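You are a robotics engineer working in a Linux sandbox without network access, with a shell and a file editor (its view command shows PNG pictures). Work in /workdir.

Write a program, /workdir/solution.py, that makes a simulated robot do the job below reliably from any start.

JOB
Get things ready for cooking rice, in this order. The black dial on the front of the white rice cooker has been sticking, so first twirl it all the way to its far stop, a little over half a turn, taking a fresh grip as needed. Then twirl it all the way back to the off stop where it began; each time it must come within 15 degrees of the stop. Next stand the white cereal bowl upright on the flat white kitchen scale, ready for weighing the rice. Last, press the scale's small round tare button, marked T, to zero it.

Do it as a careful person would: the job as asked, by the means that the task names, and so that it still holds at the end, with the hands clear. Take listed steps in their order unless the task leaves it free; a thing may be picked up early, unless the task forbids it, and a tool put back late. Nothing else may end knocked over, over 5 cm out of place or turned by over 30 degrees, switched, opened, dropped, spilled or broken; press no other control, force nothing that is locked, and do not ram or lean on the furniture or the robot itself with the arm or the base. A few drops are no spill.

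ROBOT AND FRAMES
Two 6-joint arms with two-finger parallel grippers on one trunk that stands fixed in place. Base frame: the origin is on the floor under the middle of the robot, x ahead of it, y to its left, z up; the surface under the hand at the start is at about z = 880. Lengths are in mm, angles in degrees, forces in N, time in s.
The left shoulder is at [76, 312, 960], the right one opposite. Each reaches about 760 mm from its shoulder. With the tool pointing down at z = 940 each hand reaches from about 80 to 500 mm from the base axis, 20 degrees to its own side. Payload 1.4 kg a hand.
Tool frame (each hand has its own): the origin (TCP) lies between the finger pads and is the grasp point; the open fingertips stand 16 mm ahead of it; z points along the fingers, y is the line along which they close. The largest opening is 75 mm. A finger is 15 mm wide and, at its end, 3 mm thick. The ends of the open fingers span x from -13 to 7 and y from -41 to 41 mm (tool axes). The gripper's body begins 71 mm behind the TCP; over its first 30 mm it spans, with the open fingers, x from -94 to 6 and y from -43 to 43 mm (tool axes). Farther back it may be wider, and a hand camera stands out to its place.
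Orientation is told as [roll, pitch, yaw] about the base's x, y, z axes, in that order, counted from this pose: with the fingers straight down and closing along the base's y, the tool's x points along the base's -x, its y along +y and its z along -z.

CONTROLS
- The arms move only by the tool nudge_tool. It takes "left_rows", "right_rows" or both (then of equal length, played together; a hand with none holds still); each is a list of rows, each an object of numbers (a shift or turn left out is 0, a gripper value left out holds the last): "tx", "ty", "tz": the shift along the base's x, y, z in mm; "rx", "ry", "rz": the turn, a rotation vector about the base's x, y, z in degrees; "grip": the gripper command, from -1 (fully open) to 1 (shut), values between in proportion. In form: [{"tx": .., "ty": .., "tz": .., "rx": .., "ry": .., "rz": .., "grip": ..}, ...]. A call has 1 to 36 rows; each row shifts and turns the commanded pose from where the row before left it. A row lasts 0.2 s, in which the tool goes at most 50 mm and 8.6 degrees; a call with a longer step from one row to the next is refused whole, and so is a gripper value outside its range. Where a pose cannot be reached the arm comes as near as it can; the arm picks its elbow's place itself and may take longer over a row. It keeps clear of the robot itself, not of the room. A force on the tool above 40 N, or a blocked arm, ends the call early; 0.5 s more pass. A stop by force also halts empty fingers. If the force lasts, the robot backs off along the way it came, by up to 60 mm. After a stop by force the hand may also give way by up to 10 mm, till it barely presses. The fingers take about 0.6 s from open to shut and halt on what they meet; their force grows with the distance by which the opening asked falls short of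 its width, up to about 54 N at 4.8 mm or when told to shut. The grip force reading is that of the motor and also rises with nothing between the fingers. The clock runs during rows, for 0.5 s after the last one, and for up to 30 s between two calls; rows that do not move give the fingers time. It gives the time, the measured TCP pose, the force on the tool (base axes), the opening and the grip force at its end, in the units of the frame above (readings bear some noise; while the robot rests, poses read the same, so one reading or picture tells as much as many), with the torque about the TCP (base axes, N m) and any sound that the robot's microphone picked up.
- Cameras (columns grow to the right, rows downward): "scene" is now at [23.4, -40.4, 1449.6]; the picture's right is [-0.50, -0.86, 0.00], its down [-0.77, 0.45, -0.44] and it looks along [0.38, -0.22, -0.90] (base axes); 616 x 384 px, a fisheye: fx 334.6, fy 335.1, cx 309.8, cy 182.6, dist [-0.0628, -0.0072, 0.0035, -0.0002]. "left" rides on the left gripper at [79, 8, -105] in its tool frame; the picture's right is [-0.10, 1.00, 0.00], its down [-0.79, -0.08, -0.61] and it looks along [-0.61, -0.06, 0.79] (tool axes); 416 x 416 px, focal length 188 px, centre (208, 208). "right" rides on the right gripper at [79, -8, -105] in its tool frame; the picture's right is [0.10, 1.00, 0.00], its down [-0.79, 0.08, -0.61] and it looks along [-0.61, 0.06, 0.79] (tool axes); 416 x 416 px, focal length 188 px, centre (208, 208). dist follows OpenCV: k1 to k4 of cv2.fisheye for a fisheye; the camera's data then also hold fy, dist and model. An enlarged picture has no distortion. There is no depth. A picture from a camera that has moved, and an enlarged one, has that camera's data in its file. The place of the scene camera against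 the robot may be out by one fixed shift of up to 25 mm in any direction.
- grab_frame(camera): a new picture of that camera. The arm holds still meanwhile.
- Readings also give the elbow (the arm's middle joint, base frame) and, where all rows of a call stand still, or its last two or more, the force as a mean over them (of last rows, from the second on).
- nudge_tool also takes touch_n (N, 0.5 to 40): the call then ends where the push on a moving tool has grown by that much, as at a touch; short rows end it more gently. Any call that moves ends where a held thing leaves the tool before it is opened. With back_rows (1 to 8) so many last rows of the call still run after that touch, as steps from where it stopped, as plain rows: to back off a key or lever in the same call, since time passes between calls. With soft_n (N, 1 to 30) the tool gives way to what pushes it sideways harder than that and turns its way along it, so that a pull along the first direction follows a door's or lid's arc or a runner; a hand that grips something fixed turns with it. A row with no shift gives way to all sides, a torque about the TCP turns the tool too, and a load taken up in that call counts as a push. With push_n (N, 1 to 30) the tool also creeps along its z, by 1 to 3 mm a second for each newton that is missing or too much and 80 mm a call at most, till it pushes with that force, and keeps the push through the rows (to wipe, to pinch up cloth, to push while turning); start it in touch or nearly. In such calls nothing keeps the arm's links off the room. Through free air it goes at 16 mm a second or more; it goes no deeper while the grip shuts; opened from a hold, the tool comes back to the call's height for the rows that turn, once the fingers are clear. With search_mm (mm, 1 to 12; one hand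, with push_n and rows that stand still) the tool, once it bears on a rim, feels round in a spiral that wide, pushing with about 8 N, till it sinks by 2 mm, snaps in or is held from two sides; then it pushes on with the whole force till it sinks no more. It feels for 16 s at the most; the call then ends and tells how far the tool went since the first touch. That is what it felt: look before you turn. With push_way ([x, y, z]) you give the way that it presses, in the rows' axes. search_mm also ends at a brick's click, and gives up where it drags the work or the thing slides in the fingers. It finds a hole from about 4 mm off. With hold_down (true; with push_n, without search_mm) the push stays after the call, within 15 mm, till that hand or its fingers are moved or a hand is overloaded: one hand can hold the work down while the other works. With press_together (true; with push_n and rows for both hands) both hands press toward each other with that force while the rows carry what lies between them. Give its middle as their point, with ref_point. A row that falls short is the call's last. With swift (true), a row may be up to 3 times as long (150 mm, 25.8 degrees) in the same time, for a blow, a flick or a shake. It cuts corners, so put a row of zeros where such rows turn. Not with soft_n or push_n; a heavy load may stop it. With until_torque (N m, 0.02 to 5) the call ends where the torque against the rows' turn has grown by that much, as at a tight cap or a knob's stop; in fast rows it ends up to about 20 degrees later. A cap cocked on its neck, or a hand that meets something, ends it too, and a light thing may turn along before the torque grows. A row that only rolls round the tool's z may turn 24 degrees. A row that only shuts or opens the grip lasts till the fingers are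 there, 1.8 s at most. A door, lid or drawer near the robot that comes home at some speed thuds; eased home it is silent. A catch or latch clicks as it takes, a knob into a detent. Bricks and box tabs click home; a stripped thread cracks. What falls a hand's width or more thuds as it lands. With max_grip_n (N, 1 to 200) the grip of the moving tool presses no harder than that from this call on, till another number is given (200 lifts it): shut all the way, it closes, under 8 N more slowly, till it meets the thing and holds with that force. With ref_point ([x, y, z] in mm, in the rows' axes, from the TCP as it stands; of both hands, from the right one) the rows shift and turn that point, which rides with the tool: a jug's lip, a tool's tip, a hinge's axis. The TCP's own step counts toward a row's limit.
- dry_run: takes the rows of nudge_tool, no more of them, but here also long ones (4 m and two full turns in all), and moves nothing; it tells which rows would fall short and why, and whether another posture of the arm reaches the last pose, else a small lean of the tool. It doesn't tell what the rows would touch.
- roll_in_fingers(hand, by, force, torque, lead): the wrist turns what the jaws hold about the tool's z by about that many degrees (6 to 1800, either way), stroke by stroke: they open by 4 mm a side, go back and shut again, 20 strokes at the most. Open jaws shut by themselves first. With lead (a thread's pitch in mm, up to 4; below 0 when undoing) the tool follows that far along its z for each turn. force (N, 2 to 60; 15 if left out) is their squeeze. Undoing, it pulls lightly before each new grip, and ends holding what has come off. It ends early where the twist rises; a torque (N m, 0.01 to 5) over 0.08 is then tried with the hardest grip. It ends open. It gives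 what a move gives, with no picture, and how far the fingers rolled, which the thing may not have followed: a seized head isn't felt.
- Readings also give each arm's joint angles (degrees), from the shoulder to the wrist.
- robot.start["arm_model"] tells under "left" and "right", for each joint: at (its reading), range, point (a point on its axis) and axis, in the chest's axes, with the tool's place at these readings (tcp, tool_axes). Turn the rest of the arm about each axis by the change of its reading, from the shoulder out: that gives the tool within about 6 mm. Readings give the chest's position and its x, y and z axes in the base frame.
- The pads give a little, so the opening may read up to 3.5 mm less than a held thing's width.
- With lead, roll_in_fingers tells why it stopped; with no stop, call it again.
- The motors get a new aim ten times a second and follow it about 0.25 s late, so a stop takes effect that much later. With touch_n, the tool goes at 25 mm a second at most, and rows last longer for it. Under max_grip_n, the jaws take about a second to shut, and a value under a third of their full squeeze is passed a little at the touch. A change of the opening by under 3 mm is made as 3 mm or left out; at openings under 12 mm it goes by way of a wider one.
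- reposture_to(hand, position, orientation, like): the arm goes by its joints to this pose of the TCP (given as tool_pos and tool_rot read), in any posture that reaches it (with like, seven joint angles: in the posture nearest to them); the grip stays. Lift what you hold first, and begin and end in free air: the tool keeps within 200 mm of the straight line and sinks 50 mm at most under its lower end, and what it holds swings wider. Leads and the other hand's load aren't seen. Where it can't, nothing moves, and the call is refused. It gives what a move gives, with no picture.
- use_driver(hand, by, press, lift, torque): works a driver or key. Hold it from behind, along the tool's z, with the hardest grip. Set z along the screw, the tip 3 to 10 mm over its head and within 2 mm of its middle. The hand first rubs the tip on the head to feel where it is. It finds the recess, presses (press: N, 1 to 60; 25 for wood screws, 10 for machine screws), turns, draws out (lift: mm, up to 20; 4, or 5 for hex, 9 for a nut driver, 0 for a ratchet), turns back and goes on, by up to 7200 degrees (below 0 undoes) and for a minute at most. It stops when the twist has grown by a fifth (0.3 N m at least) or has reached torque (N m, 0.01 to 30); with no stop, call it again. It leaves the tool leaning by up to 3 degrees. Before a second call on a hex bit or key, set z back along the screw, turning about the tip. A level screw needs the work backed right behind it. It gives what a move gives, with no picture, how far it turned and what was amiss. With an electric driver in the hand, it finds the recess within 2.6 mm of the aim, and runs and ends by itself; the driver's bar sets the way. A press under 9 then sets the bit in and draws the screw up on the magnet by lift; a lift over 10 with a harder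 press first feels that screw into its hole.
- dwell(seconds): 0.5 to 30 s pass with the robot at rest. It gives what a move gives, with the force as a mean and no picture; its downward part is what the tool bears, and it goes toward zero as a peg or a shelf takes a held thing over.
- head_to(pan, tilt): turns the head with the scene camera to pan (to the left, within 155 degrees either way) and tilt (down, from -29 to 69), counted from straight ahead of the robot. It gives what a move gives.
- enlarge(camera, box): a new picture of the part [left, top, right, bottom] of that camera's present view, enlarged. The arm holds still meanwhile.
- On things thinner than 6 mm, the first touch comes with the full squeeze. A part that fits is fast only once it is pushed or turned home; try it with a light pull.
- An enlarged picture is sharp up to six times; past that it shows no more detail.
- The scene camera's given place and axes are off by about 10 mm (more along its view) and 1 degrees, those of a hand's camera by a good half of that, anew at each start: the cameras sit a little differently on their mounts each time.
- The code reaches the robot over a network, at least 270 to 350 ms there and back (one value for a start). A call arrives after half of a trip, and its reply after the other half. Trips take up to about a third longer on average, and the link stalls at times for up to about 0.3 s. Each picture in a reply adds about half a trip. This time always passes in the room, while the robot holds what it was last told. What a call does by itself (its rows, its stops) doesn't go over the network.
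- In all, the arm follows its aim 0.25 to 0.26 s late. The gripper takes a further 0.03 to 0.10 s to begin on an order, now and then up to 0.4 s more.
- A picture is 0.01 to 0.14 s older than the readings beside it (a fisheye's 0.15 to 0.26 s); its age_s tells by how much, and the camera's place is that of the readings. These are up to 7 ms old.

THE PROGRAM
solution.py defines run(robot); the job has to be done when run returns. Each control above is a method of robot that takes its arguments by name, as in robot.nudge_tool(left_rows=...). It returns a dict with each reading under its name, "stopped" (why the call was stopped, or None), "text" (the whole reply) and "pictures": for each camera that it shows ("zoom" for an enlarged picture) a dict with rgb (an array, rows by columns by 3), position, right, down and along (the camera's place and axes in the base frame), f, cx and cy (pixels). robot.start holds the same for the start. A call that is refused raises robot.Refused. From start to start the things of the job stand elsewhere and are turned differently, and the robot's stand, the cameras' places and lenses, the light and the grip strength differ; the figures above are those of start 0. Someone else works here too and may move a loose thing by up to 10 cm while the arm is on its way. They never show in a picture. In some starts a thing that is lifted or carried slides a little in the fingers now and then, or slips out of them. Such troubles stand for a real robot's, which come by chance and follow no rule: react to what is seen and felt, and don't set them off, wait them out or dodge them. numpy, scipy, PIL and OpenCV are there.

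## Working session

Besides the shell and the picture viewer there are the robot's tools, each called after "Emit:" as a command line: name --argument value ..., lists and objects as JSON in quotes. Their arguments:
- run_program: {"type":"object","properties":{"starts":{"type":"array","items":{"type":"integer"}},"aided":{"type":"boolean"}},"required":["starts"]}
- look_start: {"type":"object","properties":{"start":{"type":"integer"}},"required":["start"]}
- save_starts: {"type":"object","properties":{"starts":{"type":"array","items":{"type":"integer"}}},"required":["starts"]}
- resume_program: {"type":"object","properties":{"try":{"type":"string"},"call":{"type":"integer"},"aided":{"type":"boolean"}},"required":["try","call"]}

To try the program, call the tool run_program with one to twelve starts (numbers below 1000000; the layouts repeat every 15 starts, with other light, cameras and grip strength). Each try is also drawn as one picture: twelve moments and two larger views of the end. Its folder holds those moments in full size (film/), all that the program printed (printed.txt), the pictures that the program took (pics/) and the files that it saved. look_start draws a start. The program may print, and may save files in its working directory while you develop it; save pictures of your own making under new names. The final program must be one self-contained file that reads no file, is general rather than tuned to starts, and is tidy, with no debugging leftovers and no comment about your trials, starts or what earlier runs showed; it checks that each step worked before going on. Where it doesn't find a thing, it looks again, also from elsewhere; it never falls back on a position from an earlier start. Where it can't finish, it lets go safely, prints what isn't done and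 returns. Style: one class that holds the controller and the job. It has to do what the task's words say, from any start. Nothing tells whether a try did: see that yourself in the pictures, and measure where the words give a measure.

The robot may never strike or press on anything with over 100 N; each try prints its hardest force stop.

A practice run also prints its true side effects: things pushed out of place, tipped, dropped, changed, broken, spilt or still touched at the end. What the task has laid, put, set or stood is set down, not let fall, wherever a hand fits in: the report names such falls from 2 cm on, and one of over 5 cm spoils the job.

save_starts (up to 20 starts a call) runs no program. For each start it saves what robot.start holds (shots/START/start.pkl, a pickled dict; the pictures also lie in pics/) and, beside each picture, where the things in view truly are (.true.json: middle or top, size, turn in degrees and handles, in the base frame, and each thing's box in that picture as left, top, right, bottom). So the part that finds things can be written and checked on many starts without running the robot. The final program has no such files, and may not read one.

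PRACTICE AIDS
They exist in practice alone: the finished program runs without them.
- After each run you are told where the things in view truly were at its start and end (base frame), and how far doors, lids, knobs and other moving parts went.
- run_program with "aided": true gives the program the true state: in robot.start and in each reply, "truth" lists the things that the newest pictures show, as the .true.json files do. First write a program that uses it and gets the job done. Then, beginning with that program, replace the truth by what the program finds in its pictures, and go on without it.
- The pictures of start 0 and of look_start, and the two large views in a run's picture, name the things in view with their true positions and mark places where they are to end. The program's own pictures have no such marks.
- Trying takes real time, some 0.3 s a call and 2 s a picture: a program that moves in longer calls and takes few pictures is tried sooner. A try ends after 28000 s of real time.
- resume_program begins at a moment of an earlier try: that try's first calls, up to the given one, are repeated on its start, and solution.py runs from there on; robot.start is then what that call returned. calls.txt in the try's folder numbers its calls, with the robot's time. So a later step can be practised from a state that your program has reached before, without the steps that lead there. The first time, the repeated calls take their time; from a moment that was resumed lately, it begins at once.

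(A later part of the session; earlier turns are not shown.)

Emit:
run_program --starts '[0]' --aided true

```text
start 0: the program ran to its end; ended at 9 s after 12 calls; force stops 0; side effects: none; picture: runs/003_start0/film.png
truly, at the start (base frame, mm): rice cooker heat dial middle [743.0, -250.0, 932.0], turned to 210.0 degrees (shut 210.0, open 0.0); cereal bowl middle [394.0, -143.0, 914.0], turned 67.0 degrees; kitchen scale pan top [548.0, 90.0, 898.0], turned -90.0 degrees; kitchen scale tare button middle [444.0, 35.0, 899.0], slid to -0.0 (shut 0.0, open 2.0); potato middle [430.0, 530.0, 906.0], turned -90.0 degrees; peeled garlic clove middle [430.0, 649.0, 885.0], turned -90.0 degrees; tomato middle [429.0, 749.0, 906.0]; rice cooker lid middle [873.0, -250.0, 1095.0], turned -90.0 degrees; rice cooker middle [873.0, -250.0, 975.0], turned -90.0 degrees; kitchen scale middle [530.0, 90.0, 889.0], turned -90.0 degrees
truly, at the end (base frame, mm): rice cooker heat dial middle [743.0, -250.0, 932.0], turned to 210.0 degrees (shut 210.0, open 0.0); cereal bowl middle [394.0, -143.0, 914.0], turned 67.0 degrees; kitchen scale pan top [548.0, 90.0, 898.0], turned -90.0 degrees; kitchen scale tare button middle [444.0, 35.0, 899.0], slid to -0.0 (shut 0.0, open 2.0); potato middle [430.0, 530.0, 906.0], turned -90.0 degrees; rice cooker lid middle [873.0, -250.0, 1095.0], turned -90.0 degrees; rice cooker middle [873.0, -250.0, 975.0], turned -90.0 degrees; peeled garlic clove middle [430.0, 649.0, 885.0], turned -90.0 degrees; tomato middle [429.0, 749.0, 906.0]; kitchen scale middle [530.0, 90.0, 889.0], turned -90.0 degrees; rice cooker cord middle [1006.0, -148.0, 909.0]; wooden pestle middle [881.0, 44.0, 898.0], turned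 -82.0 degrees; rice cooker plug middle [1038.0, -80.0, 1040.0], turned -90.0 degrees
truly, parts that move: rice cooker heat dial turns from 210 (shut) to 0 (open) degrees: 210 at the start, 210 to 210 on the way, 210 at the end; kitchen scale tare button slides from 0 (shut) to 2 (open) mm: -0 at the start, -0 to -0 on the way, -0 at the end
n', 'centre': [444.0, 35.0, 899.0], 'handles': [[444.0, 35.0, 901.0]], 'moves': 'slides', 'axis': [0.0, 0.0, -1.0], 'now': -0.0, 'shut_open': [0.0, 2.0]}, {'name': 'potato', 'centre': [430.0, 530.0, 906.0], 'size': [91.0, 66.0, 53.0], 'yaw': -90.0, 'tilt': 0, 'foot_top_z': [880.0, 933.0]}, {'name': 'rice cooker lid', 'centre': [873.0, -250.0, 1095.0], 'size': [240.0, 236.0, 63.0], 'yaw': -90.0, 'tilt': 0, 'foot_top_z': [1063.0, 1126.0], 'handles': [[873.0, -250.0, 1118.0]]}, {'name': 'rice cooker', 'centre': [873.0, -250.0, 975.0], 'size': [300.0, 236.0, 190.0], 'yaw': -90.0, 'tilt': 0, 'foot_top_z': [880.0, 1070.0], 'handles': [[873.0, -390.0, 1032.0], [873.0, -110.0, 1032.0]]}, {'name': 'peeled garlic clove', 'centre': [430.0, 649.0, 885.0], 'size': [30.0, 15.0, 11.0], 'yaw': -90.0, 'tilt': 1, 'foot_top_z': [880.0, 891.0]}, {'name': 'tomato', 'centre': [429.0, 749.0, 906.0], 'corners': [[458.0, 765.0, 913.0], [414.0, 777.0, 905.0], [400.0, 736.0, 905.0], [445.0, 720.0, 901.0]], 'top_z': 931.0}, {'name': 'kitchen scale', 'centre': [530.0, 90.0, 889.0], 'size': [170.0, 220.0, 18.0], 'yaw': -90.0, 'tilt': 0, 'foot_top_z': [880.0, 898.0]}, {'name': 'rice cooker cord', 'centre': [1006.0, -148.0, 909.0], 'corners': [[1025.0, -72.0, 932.0], [1022.0, -72.0, 910.0], [988.0, -290.0, 910.0], [988.0, -290.0, 910.0]], 'top_z': 1010.0}, {'name': 'wooden pestle', 'centre': [881.0, 44.0, 898.0], 'size': [40.0, 40.0, 190.0], 'yaw': -82.0, 'tilt':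 92, 'foot_top_z': [872.0, 924.0]}, {'name': 'rice cooker plug', 'centre': [1038.0, -80.0, 1040.0], 'size': [36.0, 40.0, 43.0], 'yaw': -90.0, 'tilt': 90, 'foot_top_z': [1020.0, 1060.0]}], 'pictures': {}}
time_s: 8.8
left_tool_pos: [241.4, 463.3, 1034.6]
left_tool_rot: [0.5, -1.4, 0.1]
left_ft_force: [0.5, -0.7, -0.1]
left_mean force: [-0.29, 0.02, 0.2]
left_moment: [0.0, -0.02, -0.02]
left_finger_gap: 75.1
left_grasp_force: 0.1
left_joint angles: [-36.2, 1.2, 0.0, 90.6, 86.7, 89.6, -36.1]
left_elbow: [80.9, 315.1, 1224.2]
right_tool_pos: [634.8, -256.1, 1015.3]
right_tool_rot: [-0.4, -44.0, 0.4]
right_ft_force: [-0.7, -0.1, 0.3]
right_mean force: [0.1, -0.08, 0.77]
right_moment: [-0.01, 0.02, 0.08]
right_finger_gap: 0.0
right_grasp_force: 41.3
right_joint angles: [5.2, 42.3, 0.0, 46.9, 47.0, 93.8, 3.5]
right_elbow: [257.0, -282.1, 1155.1]
right joints allow a turn about the tool's z of: [110.0, -120.0]
chest position: [0.0, -0.1, 960.0]
chest axes: [[1.0, 0.0, 0.0], [0.0, 1.0, 0.0], [0.0, 0.0, 1.0]]
head pan, tilt: [-10.0, 45.0]
```

```bash
cd /workdir; ls -R runs/003_start0; cut -c1-500 runs/003_start0/printed.txt | head -120; cat runs/003_start0/calls.txt
```

```text
runs/003_start0:
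calls.txt
film
film.png
pics
printed.txt
solution.py

runs/003_start0/film:
00_0s.png
01_0s.png
02_2s.png
03_2s.png
04_2s.png
05_2s.png
06_7s.png
07_7s.png
08_7s.png
09_7s.png
10_9s.png
11_9s.png

runs/003_start0/pics:
000_left.json
000_left.png
000_right.json
000_right.png
000_scene.json
000_scene.png
002_scene.json
002_scene.png
003_zoom.json
003_zoom.png
004_zoom.json
004_zoom.png
005_zoom.json
005_zoom.png
006_zoom.json
006_zoom.png
008_right.json
008_right.png
009_zoom.json
009_zoom.png
013_right.json
013_right.png
time_s: 1.4
left_tool_pos: [241.4, 463.3, 1034.6]
left_tool_rot: [0.5, -1.4, 0.1]
left_ft_force: [-0.1, 0.7, 0.1]
left_moment: [0.0, -0.01, 0.01]
left_finger_gap: 75.1
left_grasp_force: 0.1
left_joint angles: [-36.2, 1.2, 0.0, 90.6, 86.7, 89.6, -36.1]
left_elbow: [80.9, 315.1, 1224.2]
right_tool_pos: [492.8, -303.2, 1035.4]
right_tool_rot: [-0.4, -27.8, 0.2]
right_ft_force: [0.1, 1.5, -0.1]
right_moment: [0.01, -0.03, -0.04]
right_finger_gap: 75.1
right_grasp_force: 0.1
right_joint angles: [-0.3, 21.1, 0.0, 68.4, 62.7, 90.2, -0.4]
right_elbow: [174.9, -300.9, 1205.9]
chest position: [0.0, -0.1, 960.0]
chest axes: [[1.0, 0.0, 0.0], [0.0, 1.0, 0.0], [0.0, 0.0, 1.0]]
head pan, tilt: [-10.0, 45.0]
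6.87 times; it has an f, cx and cy of its own
{'position': array([  62. ,  -19. , 1480.7]), 'right': array([-0.173 , -0.9849,  0.    ]), 'down': array([-0.6963,  0.1223, -0.7072]), 'along': array([ 0.6965, -0.1224, -0.707 ]), 'f': 2297.9, 'cx': 20.4, 'cy': 611.7, 'age_s': 0.179, 'rgb': (616, 616, 3)}
5.53 times; it has an f, cx and cy of its own
{'position': array([  62. ,  -19. , 1480.7]), 'right': array([-0.173 , -0.9849,  0.    ]), 'down': array([-0.6963,  0.1223, -0.7072]), 'along': array([ 0.6965, -0.1224, -0.707 ]), 'f': 1850.7, 'cx': 112.2, 'cy': -152.3, 'age_s': 0.174, 'rgb': (616, 616, 3)}
4.43 times; it has an f, cx and cy of its own
{'position': array([  62. ,  -19. , 1480.7]), 'right': array([-0.173 , -0.9849,  0.    ]), 'down': array([-0.6963,  0.1223, -0.7072]), 'along': array([ 0.6965, -0.1224, -0.707 ]), 'f': 1481.0, 'cx': 721.7, 'cy': 73.6, 'age_s': 0.169, 'rgb': (616, 616, 3)}
5.94 times; it has an f, cx and cy of its own
{'position': array([ 373.7, -310. , 1090.8]), 'right': array([-0.0852,  0.9951, -0.0513]), 'down': array([0.4103, 0.0819, 0.9083]), 'along': array([ 0.908 ,  0.0564, -0.4152]), 'f': 1114.1, 'cx': 112.9, 'cy': 178.3, 'age_s': 0.024, 'rgb': (416, 416, 3)}
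time_s: 6.1
left_tool_pos: [241.4, 463.3, 1034.6]
left_tool_rot: [0.5, -1.4, 0.1]
left_ft_force: [-0.6, -0.6, -1.0]
left_moment: [0.0, 0.04, 0.04]
left_finger_gap: 75.1
left_grasp_force: 0.1
left_joint angles: [-36.2, 1.2, 0.0, 90.6, 86.7, 89.6, -36.1]
left_elbow: [80.9, 315.1, 1224.2]
right_tool_pos: [632.2, -256.6, 1013.7]
right_tool_rot: [-0.5, -43.2, 0.4]
right_ft_force: [-8.3, -1.4, -3.1]
right_moment: [-0.02, 0.06, 0.07]
right_finger_gap: 75.1
right_grasp_force: 0.1
right_joint angles: [5.2, 42.4, 0.0, 46.5, 48.0, 93.8, 3.5]
right_elbow: [257.0, -282.1, 1155.1]
right joints allow a turn about the tool's z of: [110.0, -120.0]
chest position: [0.0, -0.1, 960.0]
chest axes: [[1.0, 0.0, 0.0], [0.0, 1.0, 0.0], [0.0, 0.0, 1.0]]
head pan, tilt: [-10.0, 45.0]
dict_keys(['stopped', 'text', 'time_s', 'left_tool_pos', 'left_tool_rot', 'left_ft_force', 'left_moment', 'left_finger_gap', 'left_grasp_force', 'left_joint angles', 'left_elbow', 'right_tool_pos', 'right_tool_rot', 'right_ft_force', 'right_moment', 'right_finger_gap', 'right_grasp_force', 'right_joint angles', 'right_elbow', "right joints allow a turn about the tool's z of", 'chest position', 'chest axes', 'head pan, tilt', 'truth', 'pictures']) dict_keys([])
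4.62 times; it has an f, cx and cy of its own
{'position': array([ 502.5, -263.8, 1035.6]), 'right': array([-0.0712,  0.9948, -0.073 ]), 'down': array([0.1544, 0.0833, 0.9845]), 'along': array([ 0.9855,  0.0588, -0.1595]), 'f': 866.6, 'cx': 194.1, 'cy': 425.2, 'age_s': 0.041, 'rgb': (416, 416, 3)}
{'stopped': None, 'text': "right hand would fall short: row 1 (row 1: the arm can't take that pose from this posture; short by 275.0 mm and 0.0 degrees; no clear posture reaches the last pose from here)", 'right hand would fall short': "row 1 (row 1: the arm can't take that pose from this posture; short by 275.0 mm and 0.0 degrees; no clear posture reaches the last pose from here)", 'truth': [{'name': 'rice cooker heat dial', 'centre': [743.0, -250.0, 932.0], 'handles': [[744.0, -250.0, 932.0]],
time_s: 8.8
left_tool_pos: [241.4, 463.3, 1034.6]
left_tool_rot: [0.5, -1.4, 0.1]
left_ft_force: [0.5, -0.7, -0.1]
left_mean force: [-0.29, 0.02, 0.2]
left_moment: [0.0, -0.02, -0.02]
left_finger_gap: 75.1
left_grasp_force: 0.1
left_joint angles: [-36.2, 1.2, 0.0, 90.6, 86.7, 89.6, -36.1]
left_elbow: [80.9, 315.1, 1224.2]
right_tool_pos: [634.8, -256.1, 1015.3]
right_tool_rot: [-0.4, -44.0, 0.4]
right_ft_force: [-0.7, -0.1, 0.3]
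right_mean force: [0.1, -0.08, 0.77]
right_moment: [-0.01, 0.02, 0.08]
right_finger_gap: 0.0
right_grasp_force: 41.3
right_joint angles: [5.2, 42.3, 0.0, 46.9, 47.0, 93.8, 3.5]
right_elbow: [257.0, -282.1, 1155.1]
right joints allow a turn about the tool's z of: [110.0, -120.0]
chest position: [0.0, -0.1, 960.0]
chest axes: [[1.0, 0.0, 0.0], [0.0, 1.0, 0.0], [0.0, 0.0, 1.0]]
head pan, tilt: [-10.0, 45.0]
1 1.4 s head_to
2 1.7 s grab_frame
3 2.2 s enlarge
4 2.6 s enlarge
5 3.1 s enlarge
6 3.5 s enlarge
7 6.1 s nudge_tool
8 6.4 s grab_frame
9 6.9 s enlarge
10 7.3 s dry_run
11 8.8 s nudge_tool
12 9.1 s grab_frame
```

View /workdir/runs/003_start0/film.png

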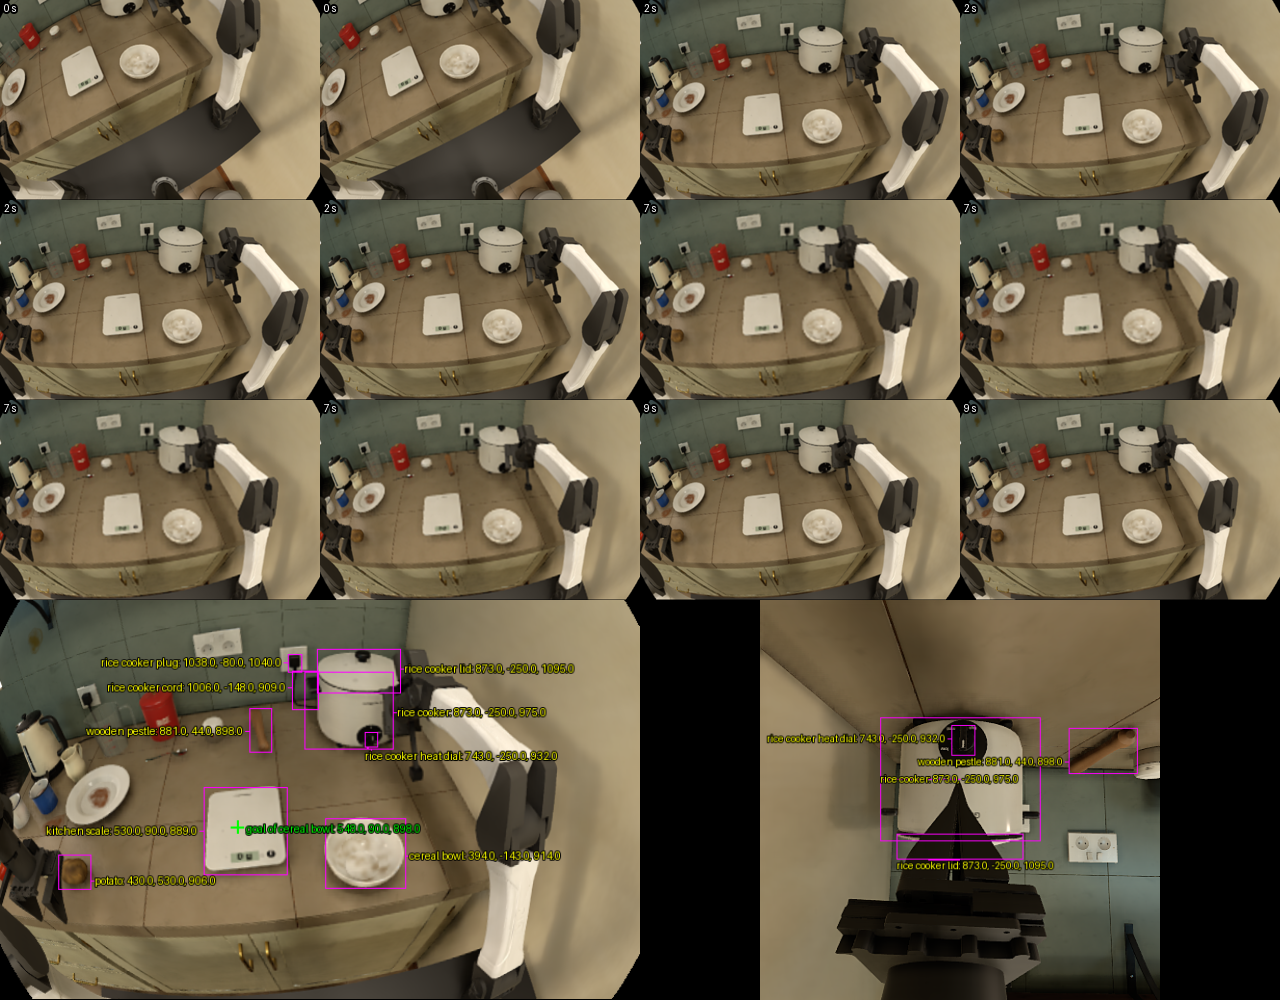

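```bash
cd /workdir/runs/003_start0/pics; python3 -c "
import cv2,numpy as np
L=lambda n:cv2.resize(cv2.imread(n),(616,616),interpolation=cv2.INTER_CUBIC)
g=lambda a:(255*(a/255.)**0.55).astype('uint8')
cv2.imwrite('/tmp/a.png',np.vstack([np.hstack([g(L('003_zoom.png')),L('004_zoom.png'),L('005_zoom.png')]),np.hstack([g(L('006_zoom.png')),g(L('009_zoom.png')),g(L('008_right.png'))])]))"
```

```text
(no output)
```

View /tmp/a.png

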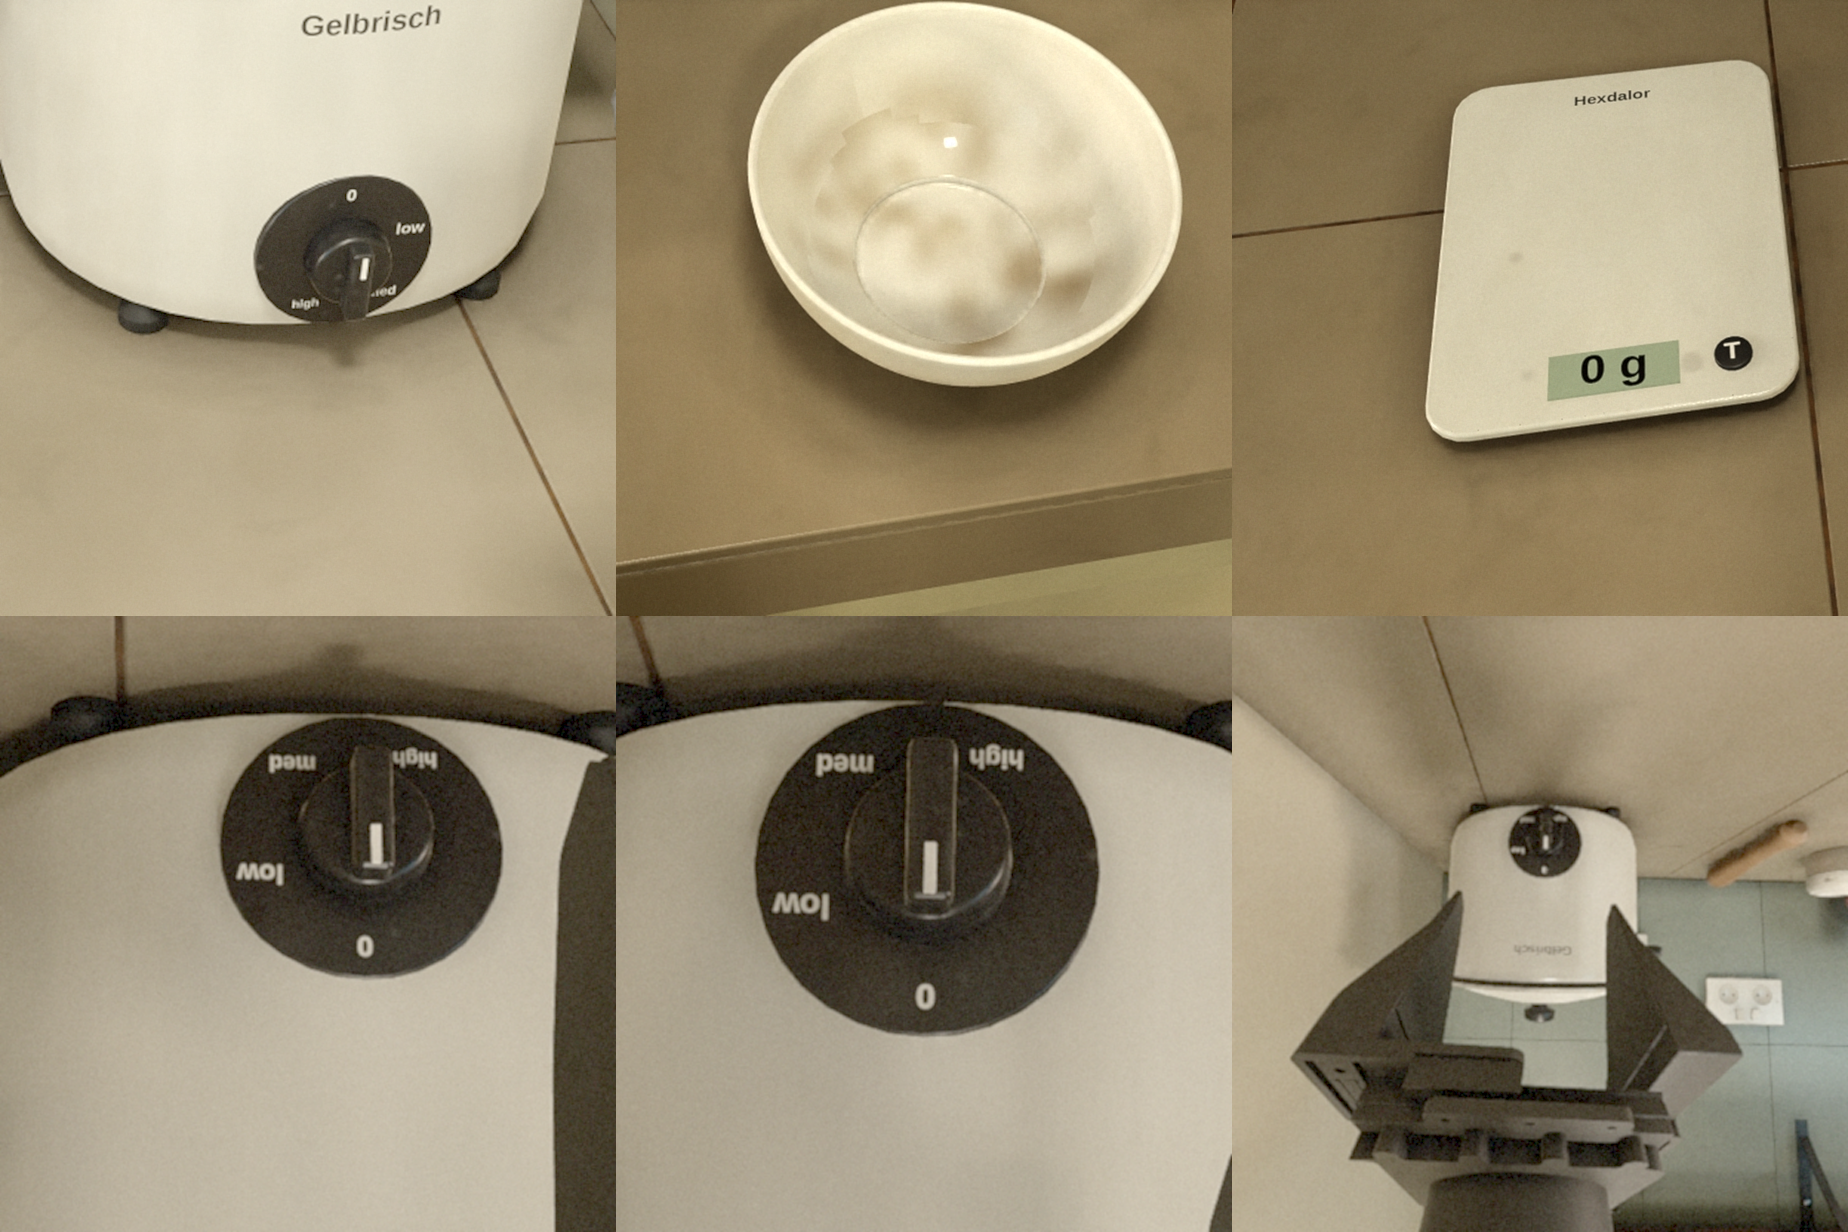

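```bash
cd /workdir; mkdir -p dev; cat > dev/base.py <<'EOF'
import numpy as np, cv2, pickle
from scipy.spatial.transform import Rotation as Rot
R0=np.diag([-1.,1,-1])
def rpy2R(r): return Rot.from_euler('xyz',r,degrees=True).as_matrix()@R0
def R2rpy(R): return Rot.from_matrix(R@R0).as_euler('xyz',degrees=True)
def rv(v): return Rot.from_rotvec(np.array(v,float),degrees=True).as_matrix()
def proj(p,P):
    d=np.array(P,float)-p['position']; x,y,z=d@p['right'],d@p['down'],d@p['along']
    if p.get('model')=='fisheye':
        r=np.hypot(x,y); th=np.arctan2(r,z); k=p['dist']; td=th*(1+k[0]*th**2+k[1]*th**4+k[2]*th**6+k[3]*th**8)
        return np.stack([p['cx']+p['f']*td*x/r,p['cy']+p['fy']*td*y/r],-1)
    return np.stack([p['cx']+p['f']*x/z,p['cy']+p['f']*y/z],-1)
class B:
    def __init__(s,robot):
        s.r=robot; s.last=robot.start; s.log=[]
    def pose(s,h='right'): return np.array(s.last[h+'_tool_pos']),rpy2R(s.last[h+'_tool_rot'])
    def show(s,tag='',h='right'):
        l=s.last
        T={t['name']:t for t in l.get('truth',[])}
        print(tag,'t',l['time_s'],'p',l[h+'_tool_pos'],'r',l[h+'_tool_rot'],'F',l[h+'_ft_force'],'M',l[h+'_moment'],'gap',l[h+'_finger_gap'],l[h+'_grasp_force'],'q',l[h+'_joint angles'],'stop',l['stopped'],T.get('rice cooker heat dial',{}).get('now'),{k:v for k,v in l.items() if 'sound' in k or 'hear' in k})
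    def nudge(s,rows,h='right',**k):
        s.last=s.r.nudge_tool(**{h+'_rows':rows},**k); return s.last
    def rel(s,d,w=(0,0,0),h='right',step=35,ang=7,grip=None,hold=0,**k):
        d=np.array(d,float); w=np.array(w,float)
        n=max(1,int(np.ceil(max(np.linalg.norm(d)/step,np.linalg.norm(w)/ang))))
        row=dict(zip(['tx','ty','tz','rx','ry','rz'],map(float,np.r_[d,w]/n)))
        if grip is not None: row['grip']=grip
        rows=[row]*n+[{}]*hold
        for i in range(0,len(rows),36):
            s.nudge(rows[i:i+36],h,**k)
            if s.last['stopped']: break
    def go(s,p,R,h='right',**k):
        p0,Rc=s.pose(h)
        s.rel(np.array(p)-p0,Rot.from_matrix(R@Rc.T).as_rotvec(degrees=True),h,**k)
    def grab(s,cam): return s.r.grab_frame(camera=cam)['pictures'][cam]
    def zoom(s,cam,p,P,h):
        c=proj(p,P); H,W=p['rgb'].shape[:2]
        c=np.clip(c,h,[W-h,H-h])
        return s.r.enlarge(camera=cam,box=[int(c[0]-h),int(c[1]-h),int(c[0]+h),int(c[1]+h)])['pictures']['zoom']
EOF
cat > dev/p1.py <<'EOF'
def run(robot):
    b=B(robot)
    robot.head_to(pan=-15,tilt=45)
    D=np.array([743,-250,932.])
    Rf=rpy2R([0,-90,0])
    for roll in [0,45,90,-90]:
        R=rv([0,0,0])@rv([roll,0,0])@Rf
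        P=np.array([560,-120,1150.])
        b.go(P,R,hold=2); b.show('roll%d'%roll)
        b.rel([0,0,0],hold=2); b.show()
        p=b.grab('scene'); b.zoom('scene',p,P+[-110,0,0],110)
    # views of the dial
    for P,rpy in [([640,-250,1040],[0,-35,0]),([690,-130,1010],[0,-50,-35]),([670,-250,975],[0,-60,0])]:
        b.go(P,rpy2R(rpy),hold=2); b.show()
        p=b.grab('right'); b.zoom('right',p,D,45)
EOF
cat dev/base.py dev/p1.py > solution.py
```

```text
(no output)
```

Emit:
run_program --starts '[0]' --aided true

```text
start 0: the program ran to its end; ended at 31 s after 26 calls; force stops 0; side effects: none; picture: runs/004_start0/film.png
truly, at the start (base frame, mm): rice cooker heat dial middle [743.0, -250.0, 932.0], turned to 210.0 degrees (shut 210.0, open 0.0); cereal bowl middle [394.0, -143.0, 914.0], turned 67.0 degrees; kitchen scale pan top [548.0, 90.0, 898.0], turned -90.0 degrees; kitchen scale tare button middle [444.0, 35.0, 899.0], slid to -0.0 (shut 0.0, open 2.0); potato middle [430.0, 530.0, 906.0], turned -90.0 degrees; peeled garlic clove middle [430.0, 649.0, 885.0], turned -90.0 degrees; tomato middle [429.0, 749.0, 906.0]; rice cooker lid middle [873.0, -250.0, 1095.0], turned -90.0 degrees; rice cooker middle [873.0, -250.0, 975.0], turned -90.0 degrees; kitchen scale middle [530.0, 90.0, 889.0], turned -90.0 degrees
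truly, at the end (base frame, mm): rice cooker heat dial middle [743.0, -250.0, 932.0], turned to 210.0 degrees (shut 210.0, open 0.0); cereal bowl middle [394.0, -143.0, 914.0], turned 67.0 degrees; kitchen scale pan top [548.0, 90.0, 898.0], turned -90.0 degrees; kitchen scale tare button middle [444.0, 35.0, 899.0], slid to -0.0 (shut 0.0, open 2.0); potato middle [430.0, 530.0, 906.0], turned -90.0 degrees; rice cooker middle [873.0, -250.0, 975.0], turned -90.0 degrees; rice cooker lid middle [873.0, -250.0, 1095.0], turned -90.0 degrees; peeled garlic clove middle [430.0, 649.0, 885.0], turned -90.0 degrees; kitchen scale middle [530.0, 90.0, 889.0], turned -90.0 degrees; tomato middle [429.0, 749.0, 906.0]; rice cooker cord middle [1006.0, -148.0, 909.0]; wooden pestle middle [881.0, 44.0, 898.0], turned -82.0 degrees; rice cooker plug middle [1038.0, -80.0, 1040.0], turned -90.0 degrees
truly, parts that move: rice cooker heat dial turns from 210 (shut) to 0 (open) degrees: 210 at the start, 210 to 210 on the way, 210 at the end; kitchen scale tare button slides from 0 (shut) to 2 (open) mm: -0 at the start, -0 to -0 on the way, -0 at the end
roll0 t 4.4 p [557.8, -122.0, 1154.1] r [103.7, -89.4, -103.5] F [-2.2, -1.9, 0.3] M [0.06, 0.02, 0.04] gap 75.1 0.1 q [28.1, 6.6, 0.0, 102.7, -19.5, 117.9, 0.5] stop None 210.0 {}
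 t 5.8 p [557.7, -121.9, 1154.1] r [104.1, -89.4, -103.8] F [-0.6, -0.5, 2.0] M [0.04, 0.08, 0.02] gap 75.1 0.0 q [28.1, 6.6, 0.0, 102.8, -19.6, 117.9, 0.5] stop None 210.0 {}
roll45 t 9.4 p [563.1, -116.2, 1140.0] r [88.5, -46.2, -89.1] F [2.2, 2.7, 1.0] M [-0.12, 0.05, -0.04] gap 75.1 0.0 q [24.5, 6.3, 0.0, 108.1, -23.2, 114.7, 44.2] stop None 210.0 {}
 t 10.8 p [563.1, -116.3, 1139.9] r [88.5, -46.2, -89.1] F [3.1, 2.1, 0.9] M [-0.07, 0.06, -0.04] gap 75.1 0.1 q [24.5, 6.2, 0.0, 108.1, -23.2, 114.7, 44.2] stop None 210.0 {}
roll90 t 14.3 p [560.8, -119.9, 1150.2] r [89.7, 0.1, -90.6] F [3.8, 2.0, 0.7] M [-0.01, 0.07, -0.02] gap 75.1 0.1 q [22.4, 5.5, 0.0, 114.7, -29.9, 113.0, 90.2] stop None 210.0 {}
 t 15.7 p [560.8, -120.0, 1150.2] r [89.7, 0.1, -90.6] F [3.4, 1.9, 1.1] M [-0.07, 0.03, -0.04] gap 75.1 0.0 q [22.4, 5.5, 0.0, 114.7, -29.9, 113.0, 90.2] stop None 210.0 {}
roll-90 t 18.5 p [558.3, -121.9, 1159.4] r [91.0, 26.9, -90.0] F [1.1, -0.6, 2.3] M [-0.2, 0.07, 0.04] gap 75.1 0.1 q [22.9, 6.4, 0.0, 117.4, -34.8, 113.4, 116.5] stop None 210.0 {}
 t 19.9 p [558.3, -121.9, 1159.3] r [91.0, 26.9, -90.0] F [0.4, -1.3, 2.0] M [-0.2, 0.07, 0.01] gap 75.1 0.1 q [22.9, 6.4, 0.0, 117.5, -34.8, 113.4, 116.5] stop None 210.0 {}
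 t 24.9 p [624.9, -230.8, 1046.2] r [21.1, -35.8, -21.9] F [1.1, -1.0, 1.1] M [0.04, 0.11, 0.08] gap 75.1 0.0 q [4.0, 54.3, 0.0, 15.9, 69.2, 85.1, 20.8] stop None 210.0 {}
 t 26.8 p [630.2, -224.5, 1040.8] r [19.4, -37.0, -22.1] F [4.8, 0.2, -0.7] M [0.01, 0.06, 0.05] gap 75.1 0.0 q [5.4, 54.1, 0.0, 17.8, 67.0, 88.2, 21.7] stop None 210.0 {}
 t 29.8 p [669.5, -249.5, 995.3] r [1.8, -63.5, -1.8] F [-10.1, -1.3, -1.7] M [0.07, -0.1, -0.03] gap 75.1 0.1 q [5.8, 33.9, 0.0, 78.3, 4.4, 95.0, 3.4] stop None 210.0 {}
```

```bash
cd /workdir/runs/004_start0/pics; ls; cat > /workdir/dev/mont.py <<'EOF'
import cv2,numpy as np,sys
out=sys.argv[1]; cols=int(sys.argv[2]); S=int(sys.argv[3]); gam=float(sys.argv[4]); fs=sys.argv[5:]
ims=[]
for f in fs:
    a=cv2.imread(f); s=S/max(a.shape[:2]); a=cv2.resize(a,None,fx=s,fy=s,interpolation=cv2.INTER_CUBIC if s>1 else cv2.INTER_AREA)
    a=(255*(a/255.)**gam).astype('uint8'); c=np.zeros((S,S,3),'uint8'); c[:a.shape[0],:a.shape[1]]=a[:S,:S]
    cv2.putText(c,'/'.join(f.replace('/pics','').split('/')[-2:])[:-4],(4,14),0,0.45,(0,255,255),1); ims.append(c)
while len(ims)%cols: ims.append(ims[0]*0)
cv2.imwrite(out,np.vstack([np.hstack(ims[i:i+cols]) for i in range(0,len(ims),cols)]))
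EOF
python3 /workdir/dev/mont.py /tmp/a.png 3 600 0.6 $(ls *zoom.png | sed -n '1,3p;5,7p')
```

```text
000_left.json
000_left.png
000_right.json
000_right.png
000_scene.json
000_scene.png
005_scene.json
005_scene.png
006_zoom.json
006_zoom.png
009_scene.json
009_scene.png
010_zoom.json
010_zoom.png
013_scene.json
013_scene.png
014_zoom.json
014_zoom.png
017_scene.json
017_scene.png
018_zoom.json
018_zoom.png
020_right.json
020_right.png
022_zoom.json
022_zoom.png
024_right.json
024_right.png
025_zoom.json
025_zoom.png
027_right.json
027_right.png
028_zoom.json
028_zoom.png
```

View /tmp/a.png

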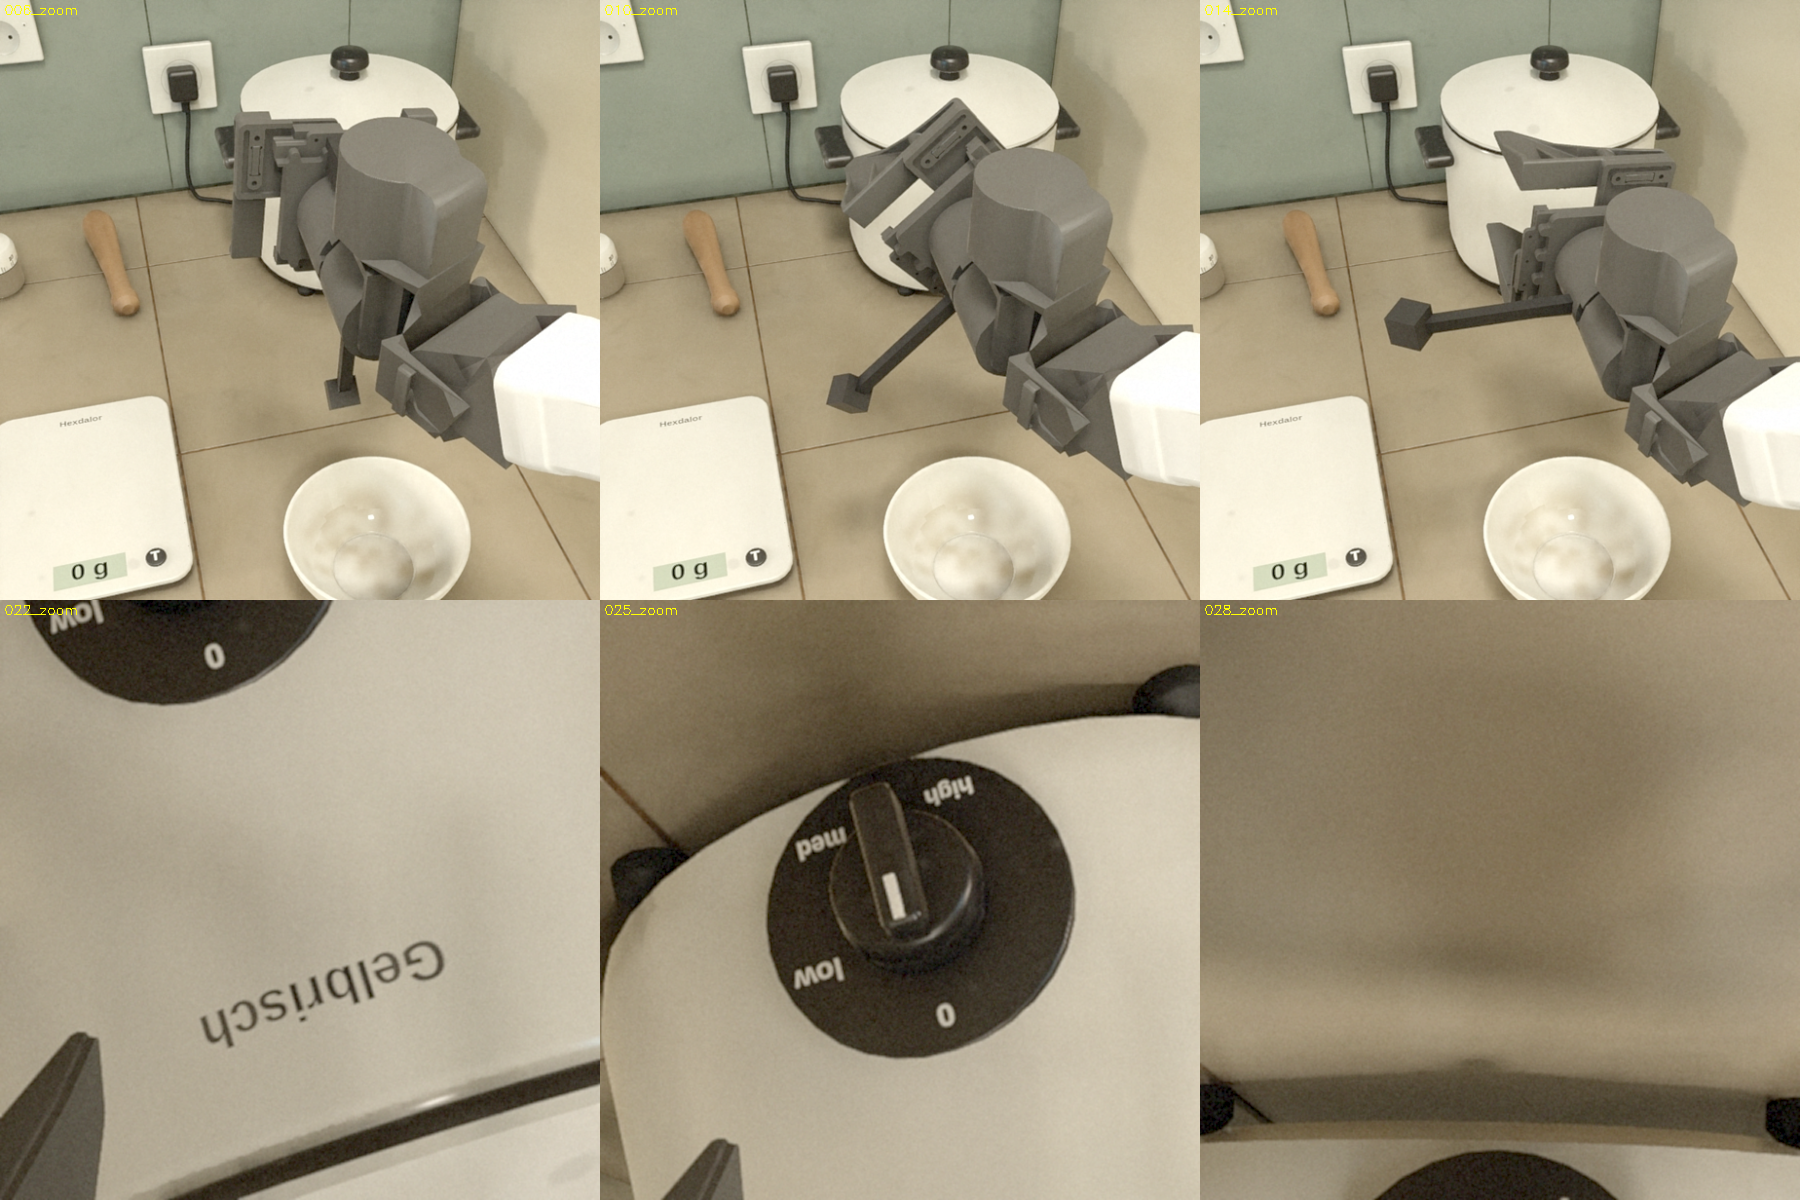

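```bash
cd /workdir; cat > dev/util.py <<'EOF'
import json,cv2,numpy as np,sys
sys.path.insert(0,'/workdir/dev')
from base import *
def load(f):
    f=f[:-4] if f.endswith('.png') else f
    p=json.load(open(f+'.json'))
    for k in ['position','right','down','along','dist']:
        if k in p: p[k]=np.array(p[k])
    p['rgb']=cv2.imread(f+'.png')[:,:,::-1].copy()
    return p
EOF
python3 -c "
import sys; sys.path.insert(0,'dev')
from util import *
ims=[]
for n in ['020_right','024_right','027_right']:
    p=load('runs/004_start0/pics/'+n); print({k:v for k,v in p.items() if k!='rgb'})
    im=cv2.resize(p['rgb'][:,:,::-1],None,fx=1.5,fy=1.5); c=proj(p,[753,-250,932])*1.5
    cv2.circle(im,tuple(c.astype(int)),4,(0,0,255),-1); ims.append(im)
cv2.imwrite('/tmp/a.png',np.hstack(ims))
"; cat runs/004_start0/pics/02[258]_zoom.json
```

```text
{'position': array([ 498.3, -227.5, 1065.8]), 'right': array([0.085 , 0.9694, 0.23  ]), 'down': array([ 0.2402, -0.2439,  0.9396]), 'along': array([ 0.967 , -0.0247, -0.2536]), 'f': 187.5, 'cx': 208.0, 'cy': 208.0, 'age_s': 0.049}
{'position': array([ 501.6, -217.1, 1072.9]), 'right': array([0.0942, 0.9735, 0.2083]), 'down': array([ 0.1836, -0.2227,  0.9574]), 'along': array([ 0.9785, -0.052 , -0.1998]), 'f': 187.5, 'cx': 208.0, 'cy': 208.0, 'age_s': 0.018}
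{'position': array([ 540.4, -256.3,  970.6]), 'right': array([-0.0398,  0.9966, -0.0728]), 'down': array([-0.1963,  0.0637,  0.9785]), 'along': array([0.9798, 0.0533, 0.193 ]), 'f': 187.5, 'cx': 208.0, 'cy': 208.0, 'age_s': 0.037}
{"position": [499.5, -227.4, 1072.8], "right": [0.0773, 0.969, 0.2345], "down": [0.2089, -0.2457, 0.9466], "along": [0.9748, -0.0242, -0.2215], "f": 866.6, "cx": 309.7, "cy": 406.8, "age_s": 0.044}{"position": [501.5, -217.4, 1071.2], "right": [0.0959, 0.9738, 0.2064], "down": [0.1915, -0.2216, 0.9562], "along": [0.9768, -0.0522, -0.2077], "f": 866.6, "cx": 337.4, "cy": 480.7, "age_s": 0.046}{"position": [537.8, -256.6, 965.5], "right": [-0.0414, 0.9964, -0.0739], "down": [-0.1731, 0.0657, 0.9827], "along": [0.9841, 0.0535, 0.1697], "f": 866.6, "cx": 203.4, "cy": 559.3, "age_s": 0.045}
```

View /tmp/a.png

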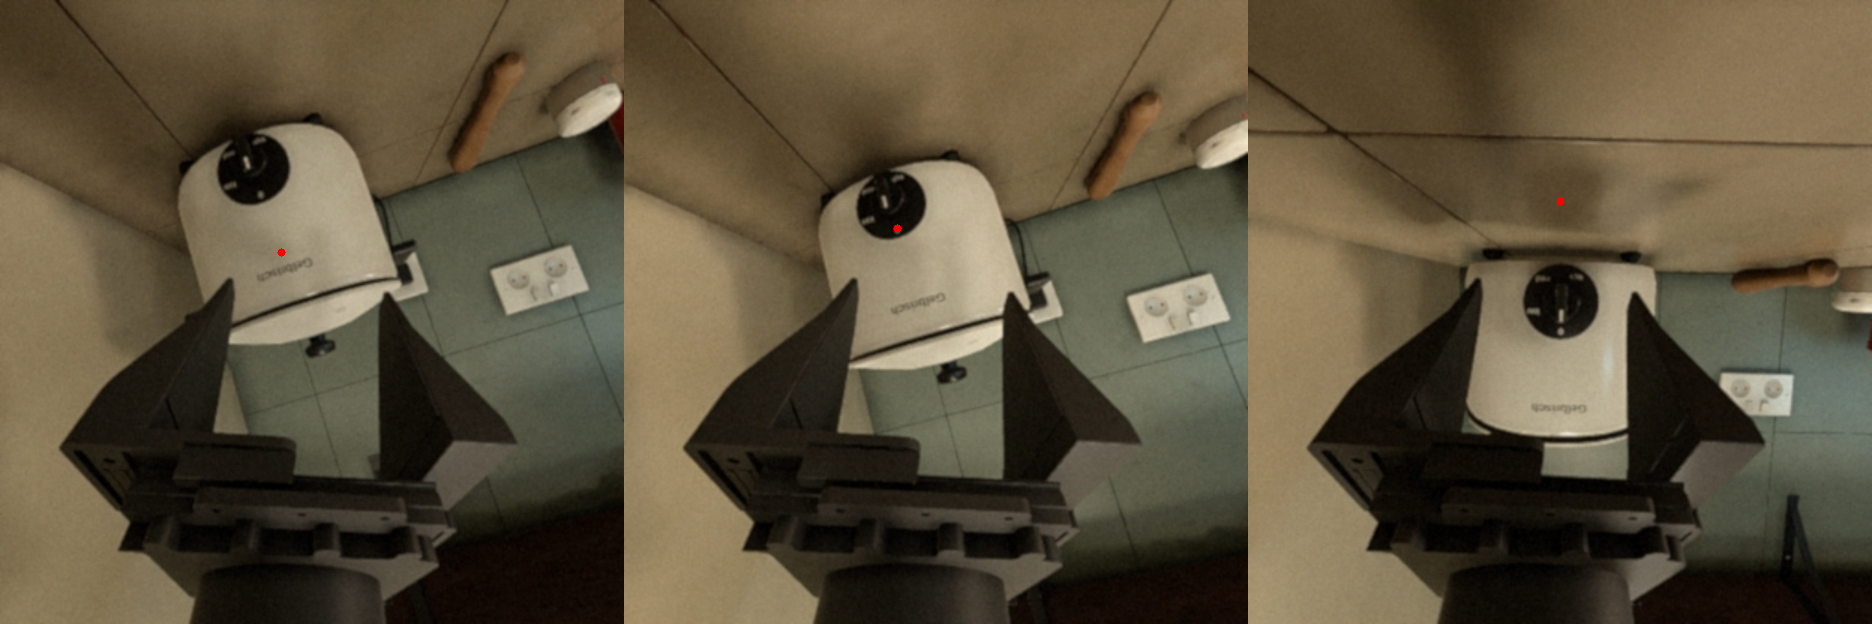

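```bash
cd /workdir; cat >> dev/base.py <<'EOF'
def plate(p,guess=None):
    g=cv2.GaussianBlur(p['rgb'].astype('float32').mean(2),(0,0),1)
    best=None
    for th in (25,35,45,60,80):
        m=cv2.morphologyEx((g<th).astype('uint8'),cv2.MORPH_OPEN,np.ones((5,5),'uint8'))
        for c in cv2.findContours(m,cv2.RETR_EXTERNAL,cv2.CHAIN_APPROX_NONE)[0]:
            if len(c)<50: continue
            e=cv2.fitEllipse(c); a=cv2.contourArea(c); q=abs(a/(np.pi*e[1][0]*e[1][1]/4)-1)+abs(cv2.contourArea(cv2.convexHull(c))/a-1)
            if min(e[1])/max(e[1])>.6 and (best is None or q<best[0]): best=(q,e)
    return best
EOF
cat > dev/p1.py <<'EOF'
def run(robot):
    b=B(robot)
    D=np.array([753,-250,932.])
    def look(n):
        for i in range(n):
            p=b.grab('right'); e=plate(p)
            print('   ',p['position'],p['along'],p['age_s'],'pred',proj(p,D).round(1),'seen',None if e is None else np.round(e[1][0]+e[1][1],1))
    look(1)
    for P,rpy in [([625,-250,1040],[0,-35,0]),([670,-250,985],[0,-60,0]),([640,-250,1000],[0,-50,0])]:
        b.go(P,rpy2R(rpy),hold=2); b.show()
        look(4)
        b.last=robot.dwell(seconds=3); b.show(); look(2)
EOF
cat dev/base.py dev/p1.py > solution.py
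```

```text
(no output)
```

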